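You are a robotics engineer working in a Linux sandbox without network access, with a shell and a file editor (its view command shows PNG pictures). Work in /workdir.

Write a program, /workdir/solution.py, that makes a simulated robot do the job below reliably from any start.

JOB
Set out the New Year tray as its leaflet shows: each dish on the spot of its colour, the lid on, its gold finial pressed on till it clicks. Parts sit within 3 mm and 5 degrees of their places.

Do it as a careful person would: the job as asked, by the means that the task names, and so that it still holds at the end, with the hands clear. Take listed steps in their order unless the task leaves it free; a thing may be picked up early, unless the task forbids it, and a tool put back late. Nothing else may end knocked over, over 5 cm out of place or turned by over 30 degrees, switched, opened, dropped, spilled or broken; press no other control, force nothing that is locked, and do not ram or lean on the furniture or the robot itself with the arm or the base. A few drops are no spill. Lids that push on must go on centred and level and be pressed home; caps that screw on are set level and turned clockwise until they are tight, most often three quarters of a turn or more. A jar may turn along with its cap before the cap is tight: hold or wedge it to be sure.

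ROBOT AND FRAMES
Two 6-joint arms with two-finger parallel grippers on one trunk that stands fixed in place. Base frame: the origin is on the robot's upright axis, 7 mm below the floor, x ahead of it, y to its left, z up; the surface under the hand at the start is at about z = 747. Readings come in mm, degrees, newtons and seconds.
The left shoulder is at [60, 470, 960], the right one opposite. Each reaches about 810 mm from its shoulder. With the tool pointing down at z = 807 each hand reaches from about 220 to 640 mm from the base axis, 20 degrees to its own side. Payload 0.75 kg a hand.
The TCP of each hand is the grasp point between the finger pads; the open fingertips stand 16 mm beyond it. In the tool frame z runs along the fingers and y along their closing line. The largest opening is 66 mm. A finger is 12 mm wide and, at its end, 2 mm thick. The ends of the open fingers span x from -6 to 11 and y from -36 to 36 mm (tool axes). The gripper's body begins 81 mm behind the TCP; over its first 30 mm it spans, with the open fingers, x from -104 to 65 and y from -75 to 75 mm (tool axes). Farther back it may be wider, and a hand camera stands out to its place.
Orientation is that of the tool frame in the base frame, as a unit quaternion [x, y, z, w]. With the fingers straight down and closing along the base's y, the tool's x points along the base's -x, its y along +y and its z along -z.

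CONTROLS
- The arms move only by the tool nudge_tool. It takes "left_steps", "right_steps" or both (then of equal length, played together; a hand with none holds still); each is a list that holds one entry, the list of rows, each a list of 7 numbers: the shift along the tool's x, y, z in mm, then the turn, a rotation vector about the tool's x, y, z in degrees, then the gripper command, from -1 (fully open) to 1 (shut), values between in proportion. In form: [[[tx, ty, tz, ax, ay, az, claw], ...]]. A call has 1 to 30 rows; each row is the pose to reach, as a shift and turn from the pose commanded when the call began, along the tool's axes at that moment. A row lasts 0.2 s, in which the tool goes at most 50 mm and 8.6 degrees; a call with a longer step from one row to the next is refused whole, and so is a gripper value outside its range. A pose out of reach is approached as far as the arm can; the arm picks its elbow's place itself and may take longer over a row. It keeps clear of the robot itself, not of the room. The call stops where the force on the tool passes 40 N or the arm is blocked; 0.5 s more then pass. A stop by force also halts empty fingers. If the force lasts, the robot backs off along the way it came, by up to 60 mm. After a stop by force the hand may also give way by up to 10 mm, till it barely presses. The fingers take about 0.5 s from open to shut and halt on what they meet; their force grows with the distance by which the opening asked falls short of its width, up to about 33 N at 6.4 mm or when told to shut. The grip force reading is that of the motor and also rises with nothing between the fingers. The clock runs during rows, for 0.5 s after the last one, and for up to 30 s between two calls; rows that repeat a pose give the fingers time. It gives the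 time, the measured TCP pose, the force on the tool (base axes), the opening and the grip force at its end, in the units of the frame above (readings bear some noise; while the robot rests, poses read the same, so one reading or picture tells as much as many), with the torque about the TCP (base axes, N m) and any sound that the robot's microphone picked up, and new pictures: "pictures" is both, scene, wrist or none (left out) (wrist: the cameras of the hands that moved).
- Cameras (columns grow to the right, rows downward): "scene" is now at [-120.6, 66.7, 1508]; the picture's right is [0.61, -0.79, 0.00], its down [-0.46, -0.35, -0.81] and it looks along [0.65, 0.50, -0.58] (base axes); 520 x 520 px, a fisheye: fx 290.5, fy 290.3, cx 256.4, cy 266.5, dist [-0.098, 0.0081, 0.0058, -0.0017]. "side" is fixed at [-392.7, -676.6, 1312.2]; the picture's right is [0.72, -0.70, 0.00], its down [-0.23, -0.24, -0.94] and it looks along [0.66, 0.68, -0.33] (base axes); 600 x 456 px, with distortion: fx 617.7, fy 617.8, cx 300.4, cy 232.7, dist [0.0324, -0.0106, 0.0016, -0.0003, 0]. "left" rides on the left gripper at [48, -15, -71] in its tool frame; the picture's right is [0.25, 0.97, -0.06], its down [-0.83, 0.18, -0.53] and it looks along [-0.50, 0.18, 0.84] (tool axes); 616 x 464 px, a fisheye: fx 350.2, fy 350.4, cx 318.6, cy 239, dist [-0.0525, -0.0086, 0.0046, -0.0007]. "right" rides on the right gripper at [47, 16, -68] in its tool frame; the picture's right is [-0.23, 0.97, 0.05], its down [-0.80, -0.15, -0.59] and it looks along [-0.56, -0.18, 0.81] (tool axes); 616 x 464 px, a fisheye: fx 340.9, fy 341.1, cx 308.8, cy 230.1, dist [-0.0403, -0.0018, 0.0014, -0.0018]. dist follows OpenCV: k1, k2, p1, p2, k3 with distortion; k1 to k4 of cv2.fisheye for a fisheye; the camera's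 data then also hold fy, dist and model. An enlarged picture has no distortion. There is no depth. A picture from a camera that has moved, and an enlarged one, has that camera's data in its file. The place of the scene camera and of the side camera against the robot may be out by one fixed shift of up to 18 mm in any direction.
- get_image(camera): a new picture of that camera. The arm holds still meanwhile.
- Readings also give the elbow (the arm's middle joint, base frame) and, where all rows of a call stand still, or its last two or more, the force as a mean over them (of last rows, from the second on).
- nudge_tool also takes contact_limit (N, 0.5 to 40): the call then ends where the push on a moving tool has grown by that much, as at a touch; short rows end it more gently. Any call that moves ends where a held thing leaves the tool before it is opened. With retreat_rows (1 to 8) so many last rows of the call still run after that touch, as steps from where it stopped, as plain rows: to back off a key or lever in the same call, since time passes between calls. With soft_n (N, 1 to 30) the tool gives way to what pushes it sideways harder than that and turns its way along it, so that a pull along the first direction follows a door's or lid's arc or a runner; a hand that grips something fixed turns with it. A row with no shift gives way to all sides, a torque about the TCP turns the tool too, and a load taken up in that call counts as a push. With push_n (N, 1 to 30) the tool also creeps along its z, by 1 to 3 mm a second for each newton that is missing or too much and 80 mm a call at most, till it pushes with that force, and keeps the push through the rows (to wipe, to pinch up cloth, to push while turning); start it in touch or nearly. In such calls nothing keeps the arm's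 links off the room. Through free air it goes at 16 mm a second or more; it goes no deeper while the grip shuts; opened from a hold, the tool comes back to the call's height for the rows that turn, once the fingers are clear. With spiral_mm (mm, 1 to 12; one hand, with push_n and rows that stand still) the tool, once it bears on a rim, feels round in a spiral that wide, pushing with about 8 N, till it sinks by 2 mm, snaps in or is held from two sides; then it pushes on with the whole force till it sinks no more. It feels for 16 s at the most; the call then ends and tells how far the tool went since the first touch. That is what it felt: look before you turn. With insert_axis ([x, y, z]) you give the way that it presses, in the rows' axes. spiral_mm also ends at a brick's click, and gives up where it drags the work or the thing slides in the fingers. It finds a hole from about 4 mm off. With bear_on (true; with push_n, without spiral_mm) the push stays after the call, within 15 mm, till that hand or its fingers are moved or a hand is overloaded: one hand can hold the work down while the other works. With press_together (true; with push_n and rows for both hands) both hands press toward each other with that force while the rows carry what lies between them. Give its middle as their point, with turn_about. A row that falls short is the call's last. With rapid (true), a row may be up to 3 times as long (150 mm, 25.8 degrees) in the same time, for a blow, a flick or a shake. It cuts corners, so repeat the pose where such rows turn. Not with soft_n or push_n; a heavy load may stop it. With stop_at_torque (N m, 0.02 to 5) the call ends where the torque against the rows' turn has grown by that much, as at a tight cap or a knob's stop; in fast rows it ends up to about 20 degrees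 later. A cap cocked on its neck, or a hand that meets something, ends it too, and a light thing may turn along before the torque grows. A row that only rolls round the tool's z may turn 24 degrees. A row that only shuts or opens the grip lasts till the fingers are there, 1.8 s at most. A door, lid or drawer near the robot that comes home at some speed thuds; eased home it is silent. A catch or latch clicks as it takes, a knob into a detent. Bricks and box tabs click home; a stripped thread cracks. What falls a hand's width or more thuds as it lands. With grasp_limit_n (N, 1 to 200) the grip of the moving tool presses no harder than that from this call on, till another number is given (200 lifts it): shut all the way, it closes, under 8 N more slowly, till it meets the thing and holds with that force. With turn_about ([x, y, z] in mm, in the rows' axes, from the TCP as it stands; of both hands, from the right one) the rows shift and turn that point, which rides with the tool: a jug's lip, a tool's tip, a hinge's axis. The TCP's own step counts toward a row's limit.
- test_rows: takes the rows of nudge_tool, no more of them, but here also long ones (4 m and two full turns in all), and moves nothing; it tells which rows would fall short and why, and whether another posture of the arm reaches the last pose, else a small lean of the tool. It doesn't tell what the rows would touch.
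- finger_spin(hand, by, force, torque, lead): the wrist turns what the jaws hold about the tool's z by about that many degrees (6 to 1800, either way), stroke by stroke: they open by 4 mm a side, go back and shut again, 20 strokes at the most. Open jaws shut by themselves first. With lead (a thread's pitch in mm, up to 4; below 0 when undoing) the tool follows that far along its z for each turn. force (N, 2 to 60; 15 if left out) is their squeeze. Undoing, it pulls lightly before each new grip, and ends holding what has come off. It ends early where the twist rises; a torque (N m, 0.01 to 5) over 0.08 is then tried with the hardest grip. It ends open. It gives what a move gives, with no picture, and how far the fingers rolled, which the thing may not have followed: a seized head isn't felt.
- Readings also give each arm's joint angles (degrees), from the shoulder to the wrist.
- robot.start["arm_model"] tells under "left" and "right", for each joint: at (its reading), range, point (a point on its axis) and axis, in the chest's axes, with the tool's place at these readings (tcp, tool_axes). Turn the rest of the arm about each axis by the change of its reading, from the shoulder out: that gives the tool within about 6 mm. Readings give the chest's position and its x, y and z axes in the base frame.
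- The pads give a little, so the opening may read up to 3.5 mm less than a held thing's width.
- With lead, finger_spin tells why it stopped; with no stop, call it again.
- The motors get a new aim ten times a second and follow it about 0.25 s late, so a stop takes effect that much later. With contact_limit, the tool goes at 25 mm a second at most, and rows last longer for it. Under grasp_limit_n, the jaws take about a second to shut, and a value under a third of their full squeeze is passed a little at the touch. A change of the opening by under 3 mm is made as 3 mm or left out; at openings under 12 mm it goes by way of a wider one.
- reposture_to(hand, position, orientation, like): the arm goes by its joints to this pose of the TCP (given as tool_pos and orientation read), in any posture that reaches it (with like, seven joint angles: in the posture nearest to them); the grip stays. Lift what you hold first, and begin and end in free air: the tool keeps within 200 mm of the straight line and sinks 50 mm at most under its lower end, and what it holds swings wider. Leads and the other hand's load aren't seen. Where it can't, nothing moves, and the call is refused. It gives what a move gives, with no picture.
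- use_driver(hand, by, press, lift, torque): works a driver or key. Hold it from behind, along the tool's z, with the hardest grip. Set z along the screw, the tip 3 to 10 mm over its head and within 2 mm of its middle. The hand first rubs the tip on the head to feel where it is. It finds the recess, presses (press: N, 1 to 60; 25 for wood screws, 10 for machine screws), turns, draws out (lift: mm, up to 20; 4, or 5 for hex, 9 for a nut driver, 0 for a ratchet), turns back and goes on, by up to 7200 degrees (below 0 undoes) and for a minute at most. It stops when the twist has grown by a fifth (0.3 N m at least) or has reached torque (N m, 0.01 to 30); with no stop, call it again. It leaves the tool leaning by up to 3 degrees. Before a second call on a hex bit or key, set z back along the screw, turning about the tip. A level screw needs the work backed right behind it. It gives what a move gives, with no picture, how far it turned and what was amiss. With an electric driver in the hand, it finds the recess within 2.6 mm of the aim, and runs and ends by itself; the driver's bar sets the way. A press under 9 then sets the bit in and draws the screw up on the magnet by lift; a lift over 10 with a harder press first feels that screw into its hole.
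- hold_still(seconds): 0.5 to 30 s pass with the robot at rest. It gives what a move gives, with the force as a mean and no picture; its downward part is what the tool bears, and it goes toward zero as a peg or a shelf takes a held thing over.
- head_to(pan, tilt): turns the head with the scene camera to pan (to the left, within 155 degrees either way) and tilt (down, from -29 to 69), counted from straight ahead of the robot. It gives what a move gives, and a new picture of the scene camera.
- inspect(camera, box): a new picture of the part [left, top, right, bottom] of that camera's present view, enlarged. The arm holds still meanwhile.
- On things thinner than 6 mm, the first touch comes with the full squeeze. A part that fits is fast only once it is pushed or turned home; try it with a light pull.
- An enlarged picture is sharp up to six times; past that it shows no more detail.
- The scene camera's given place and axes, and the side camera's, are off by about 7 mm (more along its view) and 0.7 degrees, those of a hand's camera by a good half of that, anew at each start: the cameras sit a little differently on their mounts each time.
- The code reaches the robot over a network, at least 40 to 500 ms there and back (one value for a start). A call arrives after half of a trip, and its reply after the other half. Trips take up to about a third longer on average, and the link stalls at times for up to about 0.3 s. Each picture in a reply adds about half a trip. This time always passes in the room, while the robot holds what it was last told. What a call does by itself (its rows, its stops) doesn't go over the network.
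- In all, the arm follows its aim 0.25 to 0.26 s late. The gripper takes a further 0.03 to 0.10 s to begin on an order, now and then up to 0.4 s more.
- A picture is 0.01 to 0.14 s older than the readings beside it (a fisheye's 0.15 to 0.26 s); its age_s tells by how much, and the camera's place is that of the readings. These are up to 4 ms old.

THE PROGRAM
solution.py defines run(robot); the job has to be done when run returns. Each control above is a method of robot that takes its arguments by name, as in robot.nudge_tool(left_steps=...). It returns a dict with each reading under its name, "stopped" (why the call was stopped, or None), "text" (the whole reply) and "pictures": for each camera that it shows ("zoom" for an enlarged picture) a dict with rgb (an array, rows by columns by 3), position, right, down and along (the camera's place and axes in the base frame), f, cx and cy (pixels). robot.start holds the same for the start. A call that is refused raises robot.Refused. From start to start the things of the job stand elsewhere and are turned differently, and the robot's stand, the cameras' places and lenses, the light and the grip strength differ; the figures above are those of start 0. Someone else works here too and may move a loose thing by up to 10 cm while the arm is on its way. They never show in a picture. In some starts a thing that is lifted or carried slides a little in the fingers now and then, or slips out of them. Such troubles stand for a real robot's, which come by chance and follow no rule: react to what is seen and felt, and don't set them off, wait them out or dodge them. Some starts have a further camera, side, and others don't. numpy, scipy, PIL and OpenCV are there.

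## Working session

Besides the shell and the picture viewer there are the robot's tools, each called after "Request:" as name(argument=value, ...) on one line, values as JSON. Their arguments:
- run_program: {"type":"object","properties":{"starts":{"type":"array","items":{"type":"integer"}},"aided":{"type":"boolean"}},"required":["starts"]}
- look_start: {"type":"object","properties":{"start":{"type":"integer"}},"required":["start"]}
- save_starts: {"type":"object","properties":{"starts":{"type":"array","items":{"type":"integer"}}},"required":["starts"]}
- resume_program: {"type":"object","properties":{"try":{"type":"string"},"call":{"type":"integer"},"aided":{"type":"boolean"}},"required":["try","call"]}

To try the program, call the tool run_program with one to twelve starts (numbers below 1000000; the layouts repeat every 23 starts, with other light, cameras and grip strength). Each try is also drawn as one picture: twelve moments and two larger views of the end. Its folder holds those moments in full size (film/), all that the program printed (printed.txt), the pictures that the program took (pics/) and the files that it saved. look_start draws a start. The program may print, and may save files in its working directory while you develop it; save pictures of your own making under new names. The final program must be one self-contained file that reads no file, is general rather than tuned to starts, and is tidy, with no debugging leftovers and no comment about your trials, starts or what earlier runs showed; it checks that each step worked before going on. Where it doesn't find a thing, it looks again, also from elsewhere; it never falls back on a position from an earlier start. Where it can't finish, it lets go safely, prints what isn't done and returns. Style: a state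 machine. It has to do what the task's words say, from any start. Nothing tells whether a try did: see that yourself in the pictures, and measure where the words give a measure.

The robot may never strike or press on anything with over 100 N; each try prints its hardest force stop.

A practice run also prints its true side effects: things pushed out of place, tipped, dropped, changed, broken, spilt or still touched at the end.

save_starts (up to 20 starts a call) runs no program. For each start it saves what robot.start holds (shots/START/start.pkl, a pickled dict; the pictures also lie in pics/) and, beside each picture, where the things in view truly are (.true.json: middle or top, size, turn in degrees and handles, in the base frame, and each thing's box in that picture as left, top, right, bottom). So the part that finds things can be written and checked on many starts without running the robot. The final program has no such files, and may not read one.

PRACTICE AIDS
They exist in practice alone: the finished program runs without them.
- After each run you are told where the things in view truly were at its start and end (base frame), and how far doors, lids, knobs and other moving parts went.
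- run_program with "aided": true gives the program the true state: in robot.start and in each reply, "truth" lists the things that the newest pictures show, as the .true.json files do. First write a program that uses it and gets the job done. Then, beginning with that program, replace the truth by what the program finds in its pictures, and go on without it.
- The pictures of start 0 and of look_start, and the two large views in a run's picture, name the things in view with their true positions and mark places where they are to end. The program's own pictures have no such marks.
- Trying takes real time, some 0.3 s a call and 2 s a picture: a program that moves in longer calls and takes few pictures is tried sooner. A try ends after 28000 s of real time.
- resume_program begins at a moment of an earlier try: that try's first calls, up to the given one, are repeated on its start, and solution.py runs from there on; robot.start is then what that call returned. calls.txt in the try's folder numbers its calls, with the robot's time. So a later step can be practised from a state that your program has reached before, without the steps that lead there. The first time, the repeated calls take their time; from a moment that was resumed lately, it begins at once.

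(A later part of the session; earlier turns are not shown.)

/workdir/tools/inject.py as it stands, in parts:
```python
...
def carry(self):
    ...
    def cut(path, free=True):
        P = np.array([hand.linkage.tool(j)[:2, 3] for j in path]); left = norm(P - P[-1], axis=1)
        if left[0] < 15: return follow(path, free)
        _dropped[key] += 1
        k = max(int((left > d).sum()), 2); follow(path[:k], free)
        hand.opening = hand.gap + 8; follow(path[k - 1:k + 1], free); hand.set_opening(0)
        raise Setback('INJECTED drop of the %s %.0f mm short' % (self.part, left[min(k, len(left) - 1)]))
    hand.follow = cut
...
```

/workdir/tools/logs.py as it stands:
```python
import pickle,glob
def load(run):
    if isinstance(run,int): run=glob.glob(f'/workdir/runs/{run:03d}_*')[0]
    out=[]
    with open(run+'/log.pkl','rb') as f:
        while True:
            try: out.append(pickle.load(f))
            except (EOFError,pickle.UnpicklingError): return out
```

Request:
run_program(starts=[19,3,21,37,7,13], aided=true)

```text
start 19: the program ran to its end; ended at 1137 s after 681 calls; force stops 0; side effects: none; picture: runs/028_start19/film.png
truly, at the start (base frame, mm): new year tray middle [570.0, 164.0, 768.0], turned -98.0 degrees; candy cup middle [535.0, -112.0, 774.0], turned 50.0 degrees; peanut roll dish middle [633.0, -21.0, 774.0], turned -40.0 degrees; roast peanut dish middle [412.0, -26.0, 774.0], turned 180.0 degrees; sesame ball dish middle [602.0, -223.0, 774.0], turned -10.0 degrees; green pea dish middle [563.0, 5.0, 774.0], turned -119.0 degrees; peanut roll dish middle [507.0, -192.0, 774.0], turned 55.0 degrees; roast peanut dish middle [611.0, -123.0, 774.0], turned -81.0 degrees; sesame ball dish middle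 [404.0, -187.0, 774.0], turned -6.0 degrees; green pea dish middle [429.0, -108.0, 774.0], turned 127.0 degrees; window lid middle [574.0, 395.0, 785.0], turned -16.0 degrees; lid finial middle [419.0, 273.0, 771.0], turned -175.0 degrees; new year tray board middle [547.0, 132.0, 751.0], turned -95.0 degrees
truly, at the end (base frame, mm): new year tray middle [571.0, 164.0, 768.0], turned -99.0 degrees; candy cup middle [570.0, 164.0, 782.0], turned 80.0 degrees; peanut roll dish middle [561.0, 100.0, 782.0], turned -98.0 degrees; roast peanut dish middle [532.0, 217.0, 782.0], turned 126.0 degrees; sesame ball dish middle [636.0, 155.0, 782.0], turned -8.0 degrees; green pea dish middle [623.0, 204.0, 782.0], turned 36.0 degrees; peanut roll dish middle [580.0, 229.0, 782.0], turned 82.0 degrees; roast peanut dish middle [610.0, 111.0, 782.0], turned -53.0 degrees; sesame ball dish middle [506.0, 174.0, 782.0], turned 171.0 degrees; green pea dish middle [517.0, 126.0, 782.0], turned -144.0 degrees; window lid middle [571.0, 164.0, 793.0], turned -53.0 degrees; lid finial middle [571.0, 164.0, 824.0], turned 96.0 degrees

start 3: the program ran to its end; ended at 804 s after 503 calls; force stops 0; side effects: none; picture: runs/028_start3/film.png
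truly, at the start (base frame, mm): new year tray middle [447.0, 362.0, 756.0], turned -84.0 degrees; candy cup middle [423.0, 116.0, 762.0], turned 12.0 degrees; peanut roll dish middle [546.0, 171.0, 762.0], turned 150.0 degrees; roast peanut dish middle [296.0, -22.0, 762.0], turned -79.0 degrees; sesame ball dish middle [541.0, 81.0, 762.0], turned 111.0 degrees; green pea dish middle [559.0, -19.0, 762.0], turned 15.0 degrees; peanut roll dish middle [260.0, 336.0, 762.0], turned -16.0 degrees; roast peanut dish middle [311.0, 99.0, 762.0], turned 69.0 degrees; sesame ball dish middle [280.0, 231.0, 762.0], turned -23.0 degrees; green pea dish middle [453.0, 3.0, 762.0], turned 76.0 degrees; window lid middle [365.0, 686.0, 773.0], turned -61.0 degrees; lid finial middle [244.0, 445.0, 759.0], turned -94.0 degrees; new year tray board middle [418.0, 333.0, 739.0], turned -85.0 degrees
truly, at the end (base frame, mm): new year tray middle [447.0, 363.0, 756.0], turned -84.0 degrees; candy cup middle [447.0, 363.0, 770.0], turned 41.0 degrees; peanut roll dish middle [454.0, 299.0, 769.0], turned -83.0 degrees; roast peanut dish middle [497.0, 322.0, 769.0], turned -37.0 degrees; sesame ball dish middle [383.0, 354.0, 769.0], turned -174.0 degrees; green pea dish middle [487.0, 412.0, 769.0], turned 52.0 degrees; peanut roll dish middle [440.0, 427.0, 769.0], turned 97.0 degrees; roast peanut dish middle [396.0, 403.0, 769.0], turned 141.0 degrees; sesame ball dish middle [511.0, 370.0, 769.0], turned 6.0 degrees; green pea dish middle [407.0, 311.0, 769.0], turned -129.0 degrees; window lid middle [447.0, 362.0, 781.0], turned -131.0 degrees; lid finial middle [447.0, 362.0, 810.0], turned 128.0 degrees

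start 21: the program ran to its end; ended at 1046 s after 612 calls; force stops 0; side effects: none; picture: runs/028_start21/film.png
truly, at the start (base frame, mm): new year tray middle [466.0, 171.0, 761.0], turned -79.0 degrees; candy cup middle [441.0, -69.0, 767.0], turned 173.0 degrees; peanut roll dish middle [513.0, -69.0, 767.0], turned 63.0 degrees; roast peanut dish middle [291.0, -139.0, 767.0], turned -116.0 degrees; sesame ball dish middle [431.0, -162.0, 767.0], turned 108.0 degrees; green pea dish middle [312.0, -64.0, 767.0], turned -82.0 degrees; peanut roll dish middle [532.0, 18.0, 767.0], turned 179.0 degrees; roast peanut dish middle [443.0, 15.0, 767.0], turned -122.0 degrees; sesame ball dish middle [317.0, 23.0, 767.0], turned -93.0 degrees; green pea dish middle [563.0, -164.0, 767.0], turned 170.0 degrees; window lid middle [467.0, 518.0, 778.0], turned 93.0 degrees; lid finial middle [606.0, 408.0, 765.0], turned 109.0 degrees; new year tray board middle [455.0, 179.0, 745.0], turned -96.0 degrees
truly, at the end (base frame, mm): new year tray middle [467.0, 170.0, 761.0], turned -79.0 degrees; candy cup middle [467.0, 169.0, 775.0], turned 128.0 degrees; peanut roll dish middle [480.0, 110.0, 774.0], turned -79.0 degrees; roast peanut dish middle [518.0, 135.0, 774.0], turned -34.0 degrees; sesame ball dish middle [407.0, 158.0, 774.0], turned -169.0 degrees; green pea dish middle [501.0, 221.0, 775.0], turned 56.0 degrees; peanut roll dish middle [455.0, 230.0, 774.0], turned 101.0 degrees; roast peanut dish middle [416.0, 205.0, 775.0], turned 146.0 degrees; sesame ball dish middle [526.0, 182.0, 774.0], turned 11.0 degrees; green pea dish middle [433.0, 119.0, 774.0], turned -124.0 degrees; window lid middle [468.0, 170.0,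 785.0], turned 35.0 degrees; lid finial middle [468.0, 170.0, 813.0], turned 68.0 degrees

start 37: the program ran to its end; ended at 972 s after 540 calls; force stops 0; side effects: none; picture: runs/028_start37/film.png
truly, at the start (base frame, mm): new year tray middle [466.0, 280.0, 754.0], turned -92.0 degrees; candy cup middle [442.0, 38.0, 759.0], turned -33.0 degrees; peanut roll dish middle [319.0, 137.0, 759.0], turned -144.0 degrees; roast peanut dish middle [448.0, -60.0, 759.0], turned 156.0 degrees; sesame ball dish middle [527.0, 112.0, 759.0], turned -48.0 degrees; green pea dish middle [294.0, -81.0, 759.0], turned 67.0 degrees; peanut roll dish middle [547.0, 29.0, 759.0], turned 25.0 degrees; roast peanut dish middle [552.0, -99.0, 759.0], turned 167.0 degrees; sesame ball dish middle [426.0, 120.0, 759.0], turned -73.0 degrees; green pea dish middle [317.0, 37.0, 759.0], turned -71.0 degrees; window lid middle [478.0, 522.0, 771.0], turned 60.0 degrees; lid finial middle [327.0, 550.0, 757.0], turned 2.0 degrees; new year tray board middle [446.0, 276.0, 737.0], turned -94.0 degrees; new year tray leaflet middle [738.0, 245.0, 864.0], turned -96.0 degrees
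truly, at the end (base frame, mm): new year tray middle [465.0, 280.0, 754.0], turned -93.0 degrees; candy cup middle [464.0, 280.0, 768.0], turned 31.0 degrees; peanut roll dish middle [463.0, 216.0, 767.0], turned -93.0 degrees; roast peanut dish middle [507.0, 234.0, 767.0], turned -47.0 degrees; sesame ball dish middle [403.0, 283.0, 767.0], turned 178.0 degrees; green pea dish middle [417.0, 238.0, 767.0], turned -138.0 degrees; peanut roll dish middle [468.0, 343.0, 767.0], turned 87.0 degrees; roast peanut dish middle [423.0, 326.0, 767.0], turned 133.0 degrees; sesame ball dish middle [527.0, 277.0, 767.0], turned -3.0 degrees; green pea dish middle [512.0, 323.0, 767.0], turned 43.0 degrees; window lid middle [464.0, 280.0, 778.0], turned 16.0 degrees; lid finial middle [464.0, 280.0, 807.0], turned -35.0 degrees

start 7: the program ran to its end; ended at 645 s after 393 calls; force stops 0; side effects: none; picture: runs/028_start7/film.png
truly, at the start (base frame, mm): new year tray middle [486.0, 277.0, 771.0], turned -82.0 degrees; candy cup middle [440.0, -21.0, 777.0], turned -36.0 degrees; peanut roll dish middle [435.0, 83.0, 777.0], turned 85.0 degrees; roast peanut dish middle [331.0, -2.0, 777.0], turned -49.0 degrees; sesame ball dish middle [574.0, 94.0, 777.0], turned -54.0 degrees; green pea dish middle [465.0, -97.0, 777.0], turned 77.0 degrees; peanut roll dish middle [547.0, -120.0, 777.0], turned 12.0 degrees; roast peanut dish middle [345.0, -106.0, 777.0], turned 96.0 degrees; sesame ball dish middle [550.0, -32.0, 777.0], turned 125.0 degrees; green pea dish middle [299.0, 78.0, 777.0], turned 1.0 degrees; window lid middle [499.0, 516.0, 789.0], turned -111.0 degrees; lid finial middle [340.0, 342.0, 775.0], turned 175.0 degrees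; new year tray board middle [463.0, 235.0, 754.0], turned -92.0 degrees; new year tray leaflet middle [762.0, 264.0, 880.0], turned -88.0 degrees
truly, at the end (base frame, mm): new year tray middle [487.0, 276.0, 771.0], turned -82.0 degrees; candy cup middle [487.0, 276.0, 786.0], turned 34.0 degrees; peanut roll dish middle [477.0, 344.0, 786.0], turned 98.0 degrees; roast peanut dish middle [541.0, 236.0, 786.0], turned -37.0 degrees; sesame ball dish middle [575.0, 139.0, 784.0], turned -157.0 degrees; green pea dish middle [465.0, -97.0, 777.0], turned 77.0 degrees; peanut roll dish middle [497.0, 209.0, 786.0], turned -82.0 degrees; roast peanut dish middle [432.0, 317.0, 786.0], turned 143.0 degrees; sesame ball dish middle [420.0, 266.0, 786.0], turned -172.0 degrees; green pea dish middle [299.0, 78.0, 777.0], turned 1.0 degrees; window lid middle [499.0, 516.0, 789.0], turned -111.0 degrees; lid finial middle [340.0, 342.0, 775.0], turned 175.0 degrees
Not done: blue dish, yellow dish, lid, finial

start 13: the program ran to its end; ended at 1028 s after 642 calls; force stops 0; side effects: none; picture: runs/028_start13/film.png
truly, at the start (base frame, mm): new year tray middle [500.0, 182.0, 759.0], turned -89.0 degrees; candy cup middle [487.0, 0.0, 765.0], turned 56.0 degrees; peanut roll dish middle [356.0, 8.0, 765.0], turned 18.0 degrees; roast peanut dish middle [567.0, -38.0, 765.0], turned -10.0 degrees; sesame ball dish middle [574.0, -210.0, 765.0], turned 11.0 degrees; green pea dish middle [543.0, -110.0, 765.0], turned -164.0 degrees; peanut roll dish middle [299.0, -208.0, 765.0], turned -62.0 degrees; roast peanut dish middle [461.0, -207.0, 765.0], turned 100.0 degrees; sesame ball dish middle [336.0, 158.0, 765.0], turned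 42.0 degrees; green pea dish middle [326.0, -77.0, 765.0], turned 101.0 degrees; window lid middle [511.0, 503.0, 776.0], turned 92.0 degrees; lid finial middle [356.0, 380.0, 762.0], turned 51.0 degrees; new year tray board middle [481.0, 148.0, 742.0], turned -94.0 degrees
truly, at the end (base frame, mm): new year tray middle [499.0, 183.0, 759.0], turned -88.0 degrees; candy cup middle [499.0, 182.0, 773.0], turned 2.0 degrees; peanut roll dish middle [496.0, 248.0, 773.0], turned 92.0 degrees; roast peanut dish middle [546.0, 138.0, 773.0], turned -43.0 degrees; sesame ball dish middle [562.0, 185.0, 773.0], turned 2.0 degrees; green pea dish middle [542.0, 231.0, 773.0], turned 47.0 degrees; peanut roll dish middle [501.0, 118.0, 773.0], turned -88.0 degrees; roast peanut dish middle [451.0, 228.0, 773.0], turned 137.0 degrees; sesame ball dish middle [434.0, 180.0, 773.0], turned -178.0 degrees; green pea dish middle [454.0, 136.0, 773.0], turned -133.0 degrees; window lid middle [498.0, 183.0, 784.0], turned 32.0 degrees; lid finial middle [498.0, 183.0, 814.0], turned -3.0 degrees
```

```bash
cd /workdir && export OMP_NUM_THREADS=1 OPENBLAS_NUM_THREADS=1 && python tools/audit.py 028 14 2>&1 | grep -v tilts: | sed 's/ mm short//g' | cut -c1-800
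```

```text
== 028_start13 DONE worst 2.4 blue dish, yaw 0, tilt 0; F (18, 635, 'press finial') moves 21
   by: #245 blue dish moved 4 in survey white dish
   #32 DROP cup 105; #90 DROP green dish 7; #239 DROP white dish 85; #434 DROP yellow dish 60; #551 DROP lid 44; #602 DROP finial 43
== 028_start19 DONE worst 2.0 yellow dish, yaw 1, tilt 0; F (19, 674, 'press finial') moves 22
   #106 approach: green dish has been moved; #216 DROP white dish 45; #575 DROP lid 86; #630 DROP finial 40
== 028_start21 DONE worst 1.6 blue dish, yaw 0, tilt 1; F (19, 606, 'press finial') moves 19
   #32 DROP cup 7; #79 DROP green dish 108; #396 DROP yellow dish 57; #511 DROP lid 87; #561 DROP finial 22
== 028_start3 DONE worst 2.4 blue dish, yaw 2, tilt 1; F (21, 497, 'press finial') moves 18
   #60 DROP green dish 96; #74 approach: green dish is not where it was; #147 DROP white dish 23; #220 DROP blue dish 8; #383 DROP lid 87; #430 DROP finial 88; #444 approach: finial is not where it was; #455 grasp: left arm stopped: out of reach
== 028_start37 DONE worst 1.9 blue dish, yaw 1, tilt 2; F (17, 534, 'press finial') moves 18
   #32 DROP cup 42; #175 DROP white dish 87; #288 DROP blue dish 62; #427 approach: lid has been moved; #443 DROP lid 7; #496 DROP finial 22
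== 028_start7 NOT DONE worst 433.0 yellow dish, yaw 52, tilt 90; F (12, 218, 'lower white dish') moves 10
   #156 DROP white dish 43; #267 DROP blue dish 63; #345 choose: blue dish cannot be taken; #351 choose: blue dish cannot be taken; #357 choose: blue dish cannot be taken; #363 choose: blue dish cannot be taken; #369 choose: blue dish cannot be taken; #375 choose: blue dish cannot be taken; #381 choose: blue dish cannot be taken; #387 choose: blue dish cannot be taken; #393 choose: blue dish cannot be taken
```

```bash
cd /workdir && ls && ls src tools && wc -l src/* && cat build.sh
```

```text
build.sh
exp
pics
runs
shots
solution.py
src
start0
tools
src:
a_base.py
b_shapes.py
c_vision.py
d_arm.py
e_table.py
f_eyes.py
g_plan.py
h_job.py
z_rec.py

tools:
audit.py
big.py
dev.py
ed.py
ev.sh
evheld.py
fl.py
geo.py
inject.py
jl.py
kin.py
logs.py
mkdrops.py
mkheld.py
mont.py
plot.py
replay.py
seg.sh
show.py
show2.py
tr.py
truth.py
   120 src/a_base.py
   262 src/b_shapes.py
   325 src/c_vision.py
   309 src/d_arm.py
   261 src/e_table.py
   140 src/f_eyes.py
   205 src/g_plan.py
   424 src/h_job.py
    72 src/z_rec.py
  2118 total
#!/bin/sh
cd /workdir; if [ "$1" = final ]; then cat src/[a-y]_*.py > solution.py; else cat src/[a-y]_*.py src/z_rec.py > solution.py; fi; python -c "import ast;ast.parse(open('solution.py').read())" && wc -l solution.py
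```

```bash
cd /workdir && cat src/a_base.py src/b_shapes.py
```

```text
"""Set out the New Year tray: the cup, the eight dishes, the lid and its finial.

The head camera surveys the board; the hand cameras guide each grip and each placing by
fitting the outlines of the parts. The job itself is a state machine (class Job, at the end).
Lengths are in mm, angles in degrees, and a pose is a 4 x 4 matrix.
"""
from collections import Counter, namedtuple
from contextlib import suppress
from copy import copy
from dataclasses import dataclass, field, replace
from functools import cached_property
from itertools import product

import cv2
import numpy as np
from numpy.linalg import inv, norm, solve
from scipy.ndimage import map_coordinates
from scipy.optimize import linear_sum_assignment
from scipy.spatial import ConvexHull
from scipy.spatial.transform import Rotation


class Setback(Exception):
    """A step did not work out; the job looks again and goes on from what it sees."""


class Impasse(Exception):
    """The job cannot be finished."""


# ---------------------------------------------------------------- geometry

UP = np.array([0.0, 0.0, 1.0])


def turn(vectors):
    """Rotation matrices of rotation vectors."""
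    vectors = np.radians(np.asarray(vectors, float))
    if vectors.ndim == 1:
        return cv2.Rodrigues(vectors)[0]
    return Rotation.from_rotvec(vectors).as_matrix()


def turn_vector(matrix):
    return Rotation.from_matrix(matrix[:3, :3]).as_rotvec(degrees=True)


def pose(position=(0, 0, 0), rotation=np.eye(3)):
    count = np.broadcast_shapes(np.shape(position)[:-1], np.shape(rotation)[:-2])
    result = np.zeros(count + (4, 4))
    result[..., :3, :3], result[..., :3, 3], result[..., 3, 3] = rotation, position, 1
    return result


def upright(position, yaw=0.0):
    return pose(position, turn(np.multiply.outer(yaw, UP)))


def raised(frame, height):
    return pose(height * UP) @ frame


def nudged(frame, six):
    """The frame shifted, and turned about its own origin, along the outer axes."""
    six = np.asarray(six, float)
    return pose(frame[..., :3, 3] + six[..., :3], turn(six[..., 3:]) @ frame[..., :3, :3])


def difference(frame, origin):
    """The six numbers by which origin has to be nudged to become frame."""
    return np.r_[frame[:3, 3] - origin[:3, 3], turn_vector(frame[:3, :3] @ origin[:3, :3].T)]


def leverage(origin, frame):
    """Matrix that turns a nudge of origin into that of a frame that rides with it."""
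    result = np.eye(6)
    result[:3, 3:] = np.radians(np.cross(np.eye(3), frame[:3, 3] - origin[:3, 3])).T
    return result


def moved(frame, points):
    return np.asarray(points, float) @ frame[:3, :3].T + frame[:3, 3]


def yaw_of(frame):
    return np.degrees(np.arctan2(frame[1, 0] - frame[0, 1], frame[0, 0] + frame[1, 1]))


def tilt_of(frame):
    return np.degrees(np.arccos(np.clip(frame[2, 2], -1, 1)))


def apart(frame, other):
    """Level distance between two frames."""
    return norm(frame[..., :2, 3] - other[..., :2, 3], axis=-1)


def unit(vectors):
    return vectors / (norm(vectors, axis=-1, keepdims=True) + 1e-12)


def bearing(angle):
    """Level unit vectors for angles about the vertical."""
    angle = np.radians(angle)
    return np.stack([np.cos(angle), np.sin(angle), np.zeros_like(angle)], -1)


def heading(vector):
    return np.degrees(np.arctan2(vector[1], vector[0]))


def grid(*axes):
    return np.stack(np.meshgrid(*axes, indexing="ij"), -1).reshape(-1, len(axes)).astype(float)


def spread(level, height, tilt, yaw):
    """Covariance of a pose from its standard deviations."""
    return np.diag(np.maximum([level, level, height, tilt, tilt, yaw], 1e-2) ** 2.0)


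# ---------------------------------------------------------------- shapes

# Proportions of the set, for a tray 216 mm across. Its true scale is measured at each start.
TRAY_RADIUS, TRAY_FLOOR, DIVIDER_TOP, RIM_TOP = 108.0, 8.0, 15.6, 22.0
SPOT_CIRCLE, SPOT_RADIUS, SLOT_CIRCLE = 68.0, 13.1, 66.35
DISH_CORNERS = np.array([[-32.15, -11.4, 0], [25.5, -35.3, 0], [30.4, -18, 0], [32.15, 0, 0],
                         [30.4, 18, 0], [25.5, 35.3, 0], [-32.15, 11.4, 0]])
DISH_HEIGHT, WALL, CUP_RADIUS, CUP_WALL = 34.0, 2.1, 28.75, 2.4
LID_TOP, FLANGE_TOP, STUD_TOP = 42.0, 44.3, 57.0
FINIAL_PROFILE = np.array([[12, 0], [12, 13], [15, 17], [15, 23.5], [13.6, 25.6], [10, 27.6], [5, 28.7], [0, 29]])
PAGE = pose(rotation=turn([0, 30, 0]))
PAGE_CORNERS = np.array([[0, 210, 0], [0, -210, 0], [0, -210, 297], [0, 210, 297]])
PAGE_COLUMNS, PAGE_ROWS = np.linspace(201, -201, 6), (267, 137, 7)
BOARD_CORNERS, BOARD_THICKNESS = np.array([[-170, -380, 0], [170, -380, 0], [170, 380, 0], [-170, 380, 0.0]]), 12.0
FINGERTIP = np.array([4.0, 0.0, 16.0])

# Edges are rows of a point and the edge's direction there. A block is a convex body that hides
# what lies behind its opaque faces; a column is an upright prism that the hand has to avoid.
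Block = namedtuple("Block", "planes opaque")
Column = namedtuple("Column", "sides top")


def line_edges(start, end, spacing=2.5):
    start, end = np.asarray(start, float), np.asarray(end, float)
    count = max(int(norm(end - start) / spacing), 2)
    shares = (np.arange(count)[:, None] + 0.8) / (count + 0.6)
    return np.c_[start + shares * (end - start), np.tile(unit(end - start), (count, 1))]


def loop_edges(corners, spacing=2.5):
    return np.vstack([line_edges(a, b, spacing) for a, b in zip(corners, np.roll(corners, -1, 0))])


def circle_edges(radius, height, spacing=2.5, centre=(0, 0, 0)):
    angles = np.linspace(0, 360, int(2 * np.pi * radius / spacing), endpoint=False)
    return np.c_[radius * bearing(angles) + height * UP + centre, bearing(angles + 90)]


def circle(radius):
    return radius * bearing(np.arange(0, 360, 10.0))


def wall_normals(corners):
    return unit(np.cross(np.roll(corners, -1, 0) - corners, UP))


def inset(corners, depth):
    after = wall_normals(corners)
    before = np.roll(after, 1, 0)
    return corners - depth * (after + before) / (1 + (after * before).sum(1, keepdims=True))


def side_planes(corners):
    normals = wall_normals(corners)
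    return np.c_[normals, -(normals * corners).sum(1)]


def tube(corners, low, high, floor=False, roof=False):
    planes = np.r_[side_planes(corners), [[0, 0, -1, low], [0, 0, 1, -high]]]
    return Block(planes, np.r_[np.ones(len(corners), bool), floor, roof])


def hidden(block, points, eye):
    """Which points the block hides from the eye; all are given in the block's frame."""
    starts = points @ block.planes[:, :3].T + block.planes[:, 3]
    slopes = (eye - points) @ block.planes[:, :3].T + 1e-9
    crossings = -starts / slopes
    entries, exits = np.where(slopes < 0, crossings, -np.inf), np.where(slopes > 0, crossings, np.inf)
    first, last = entries.max(1), exits.min(1)
    return (first < last) & (first < 1) & (
        (first > 0) & block.opaque[entries.argmax(1)] | (last > 0) & block.opaque[exits.argmin(1)])


@dataclass
class Shape:
    """What a kind of part looks like and the room that it takes up."""

    creases: list
    blocks: list = field(default_factory=list)
    columns: list = field(default_factory=list)
    footprint: np.ndarray = None
    profile: np.ndarray = None

    def __post_init__(self):
        self.creases = np.vstack(self.creases)
        self.height = max([column.top for column in self.columns], default=0)

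    def edges(self, eye):
        """The creases and, for a round part, its silhouette as seen from the eye."""
        if self.profile is None:
            return self.creases
        rim = np.vstack([radius * bearing(np.arange(0, 360, 7.5)) + height * UP for radius, height in self.profile])
        along = unit(rim.mean(0) - eye)
        across = unit(np.cross(along, [0.6, 0.8, 0] if abs(along[2]) > 0.9 else UP))
        flat = (rim - eye) @ np.c_[across, np.cross(along, across)] / ((rim - eye) @ along)[:, None]
        corners = rim[ConvexHull(flat).vertices]
        starts, ends = corners, np.roll(corners, -1, 0)
        short = norm(ends - starts, axis=1) < 5
        straight = ~short & (abs(norm(starts[:, :2], axis=1) - norm(ends[:, :2], axis=1)) < 0.1)
        arcs = np.c_[(starts + ends) / 2, unit(ends - starts)][short & (starts[:, 2] > 0)]
        return np.vstack([self.creases, arcs] + [line_edges(*pair) for pair in zip(starts[straight], ends[straight])])


def dish_shape():
    top = DISH_HEIGHT * UP
    creases = [loop_edges(DISH_CORNERS + top, 2), loop_edges(inset(DISH_CORNERS, WALL) + top, 2),
               loop_edges(DISH_CORNERS, 3)] + [line_edges(c, c + top, 3) for c in DISH_CORNERS[[0, 1, 5, 6]]]
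    return Shape(creases, [tube(inset(DISH_CORNERS, 0.1), 0.8, DISH_HEIGHT - 0.1, floor=True)],
                 [Column(side_planes(DISH_CORNERS), DISH_HEIGHT)], DISH_CORNERS)


def cup_shape():
    creases = [circle_edges(CUP_RADIUS, DISH_HEIGHT), circle_edges(CUP_RADIUS - CUP_WALL, DISH_HEIGHT),
               circle_edges(CUP_RADIUS, 0)]
    return Shape(creases, [tube(circle(CUP_RADIUS - 0.1), 0.8, DISH_HEIGHT - 0.1, floor=True)],
                 [Column(side_planes(circle(CUP_RADIUS)), DISH_HEIGHT)], circle(CUP_RADIUS),
                 np.array([[CUP_RADIUS, 0], [CUP_RADIUS, DISH_HEIGHT]]))


def tray_shape():
    creases = [circle_edges(30, DIVIDER_TOP, 4), circle_edges(32, DIVIDER_TOP, 4), circle_edges(99.8, RIM_TOP, 8),
               circle_edges(102.7, RIM_TOP, 8), circle_edges(TRAY_RADIUS, TRAY_FLOOR, 8), circle_edges(TRAY_RADIUS, 0, 8)]
    for angle in np.arange(0, 360, 45.0):
        creases.append(circle_edges(SPOT_RADIUS, TRAY_FLOOR, 3, SPOT_CIRCLE * bearing(angle)))
        divider = upright(15 * UP, angle + 22.5)
        creases += [line_edges(*moved(divider, [[33, side, 0], [98, side, 0]]), 5) for side in (-1, 1)]
    return Shape(creases, [tube(circle(101.3), 0, RIM_TOP - 0.1), tube(circle(TRAY_RADIUS - 0.2), -1, TRAY_FLOOR - 0.1, roof=True)],
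                 [Column(side_planes(circle(103)), RIM_TOP), Column(side_planes(circle(TRAY_RADIUS)), TRAY_FLOOR)],
                 circle(TRAY_RADIUS))


def lid_shape():
    creases = [circle_edges(TRAY_RADIUS, LID_TOP, 5), circle_edges(96, LID_TOP, 5), circle_edges(TRAY_RADIUS, 0, 8),
               circle_edges(18, FLANGE_TOP, 2)]
    blocks = [tube(circle(TRAY_RADIUS - 0.2), 0, LID_TOP - 0.1), tube(circle(96.5), LID_TOP - 12, LID_TOP - 0.1),
              tube(circle(17.8), LID_TOP, FLANGE_TOP - 0.1, roof=True), tube(circle(6), LID_TOP, STUD_TOP, roof=True)]
    return Shape(creases, blocks, [Column(side_planes(circle(TRAY_RADIUS)), FLANGE_TOP),
                                   Column(side_planes(circle(6)), STUD_TOP)], circle(TRAY_RADIUS))


def finial_shape():
    height = FINIAL_PROFILE[-1, 1]
    return Shape([circle_edges(12, 0)], [tube(circle(11.9), 0, 17, roof=True), tube(circle(14.5), 17, 24, True, True)],
                 [Column(side_planes(circle(15)), height)], circle(15), FINIAL_PROFILE)


def leaflet_shape():
    lines = [([0, y, PAGE_ROWS[0]], [0, y, PAGE_ROWS[-1]]) for y in PAGE_COLUMNS]
    lines += [([0, PAGE_COLUMNS[0], z], [0, PAGE_COLUMNS[-1], z]) for z in PAGE_ROWS]
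    corners = moved(PAGE, PAGE_CORNERS)
    sides = np.array([[*-PAGE[:3, 0], 0], [0, 1, 0, -210], [0, -1, 0, -210]])
    return Shape([loop_edges(corners, 8)] + [line_edges(*moved(PAGE, line), 25) for line in lines],
                 columns=[Column(sides, corners[:, 2].max())])


def board_shape():
    return Shape([loop_edges(BOARD_CORNERS + height * UP, 8) for height in (0, BOARD_THICKNESS)],
                 [tube(inset(BOARD_CORNERS, 0.1), -1, BOARD_THICKNESS - 0.1, roof=True)],
                 [Column(side_planes(BOARD_CORNERS), BOARD_THICKNESS)])


SHAPES = {"tray": tray_shape(), "cup": cup_shape(), "dish": dish_shape(), "lid": lid_shape(),
          "finial": finial_shape(), "leaflet": leaflet_shape(), "board": board_shape()}


def finger_pieces(gap):
    """Corners of the convex pieces of both fingers, in the tool frame."""
    blade = [[-1, 0, 16], [9, 0, 16], [-1, 2, 16], [9, 2, 16], [14.3, 2, -10], [14.3, 13.1, -10],
             [-10.5, 2, -10], [-10.5, 13.1, -10]]
    shank = blade[4:] + [[x, y, -35] for x in (-19, 20) for y in (4, 26)]
    knuckle = [[x, y, z] for x in (-28, 28) for y, z in ((5, -47), (5, -80), (27, -47), (27, -80))]
    return [(np.array(piece) + [0, gap / 2, 0]) * [1, side, 1] for piece in (blade, shank, shank[4:] + knuckle)
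            for side in (-1, 1)]


def hand_points(gap):
    """Points on the outside of the fingers and of the gripper's body, in the tool frame."""
    tip, root = np.array([[-1, 2, 16], [4, 2, 16], [9, 2, 16]]), np.array([[-10.5, 13.1, -10], [2, 13.1, -10], [14.3, 13.1, -10]])
    finger = np.vstack([tip + share * (root - tip) for share in (0, 0.08, 0.16, 0.24, 0.32, 0.42, 0.6, 0.8, 1, 1.4, 2)])
    finger = np.r_[finger, tip - [0, 2, 0]] + [0, gap / 2, 0]
    body = np.r_[grid([-25, 25], [40, 75], [-75]), grid([60], [0, 35], [-68]), grid([-104, -60], [0, 35], [-92])]
    return np.vstack([np.r_[finger, body] * [1, side, 1] for side in (-1, 1)])


def finger_shape(gap):
    """The outline of the fingertips, against which a hand camera's place is checked."""
    ends = np.array([[[9.01, 2.05, 16.07], [14.29, 13.12, -10]], [[9.01, 0.07, 16.07], [-0.87, 0.07, 16.07]],
                     [[-0.87, 0.07, 16.07], [-18.81, 4.9, -35]]]) + [0, gap / 2, 0]
    return Shape([line_edges(*pair, 2) for side in (-1, 1) for pair in ends * [1, side, 1]])


@dataclass(eq=False)
class Part:
    """A thing of the job, and where it is believed to be."""

    kind: str
    frame: np.ndarray
    scale: float
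    colour: str = ""
    doubt: np.ndarray = field(default_factory=lambda: spread(2, 0.3, 0, 1.5))
    shape: Shape = None

    def __post_init__(self):
        self.shape = self.shape or SHAPES[self.kind]

    def __str__(self):
        return f"{self.colour} {self.kind}".strip()

    @property
    def height(self):
        return self.scale * self.shape.height

    @property
    def radius(self):
        return self.scale * norm(self.shape.footprint, axis=1).max()

    @property
    def middle(self):
        return moved(self.frame, self.height / 2 * UP)

    def at(self, frame):
        return replace(self, frame=frame)

    def outer(self, points):
        return moved(self.frame, self.scale * np.asarray(points, float))

    def inner(self, points):
        return moved(inv(self.frame), points) / self.scale

    def edges(self, eye):
        edges = self.shape.edges(self.inner(eye))
        return np.c_[self.outer(edges[:, :3]), edges[:, 3:] @ self.frame[:3, :3].T]

    def hides(self, points, eye):
        points, eye = self.inner(points), self.inner(eye)
        result = np.zeros(len(points), bool)
        for block in self.shape.blocks:
            result |= hidden(block, points, eye)
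        return result

    def hull(self):
        """Points round the foot and the top."""
        foot = loop_edges(self.shape.footprint, 8)[:, :3]
        foot = np.r_[foot, self.shape.footprint] if self.kind == "dish" else self.shape.footprint
        return self.outer(np.r_[foot, foot + self.shape.columns[0].top * UP, [self.shape.height * UP]])

    def gone_from(self, frame):
        """How far any point of the part is from where it would be in the other pose."""
        return norm(self.hull() - self.at(frame).hull(), axis=1).max()

    def beside(self, points):
        """Level distance of points from the part; below zero over it."""
        sides = self.shape.columns[0].sides
        return self.scale * (self.inner(points) @ sides[:, :3].T + sides[:, 3]).max(-1)

    def clearance(self, points):
        """Distance of points from the part; below zero inside it."""
        points = self.inner(points)
        return self.scale * np.min([np.maximum((points @ column.sides[:, :3].T + column.sides[:, 3]).max(-1),
                                               points[..., 2] - column.top) for column in self.shape.columns], 0)
```

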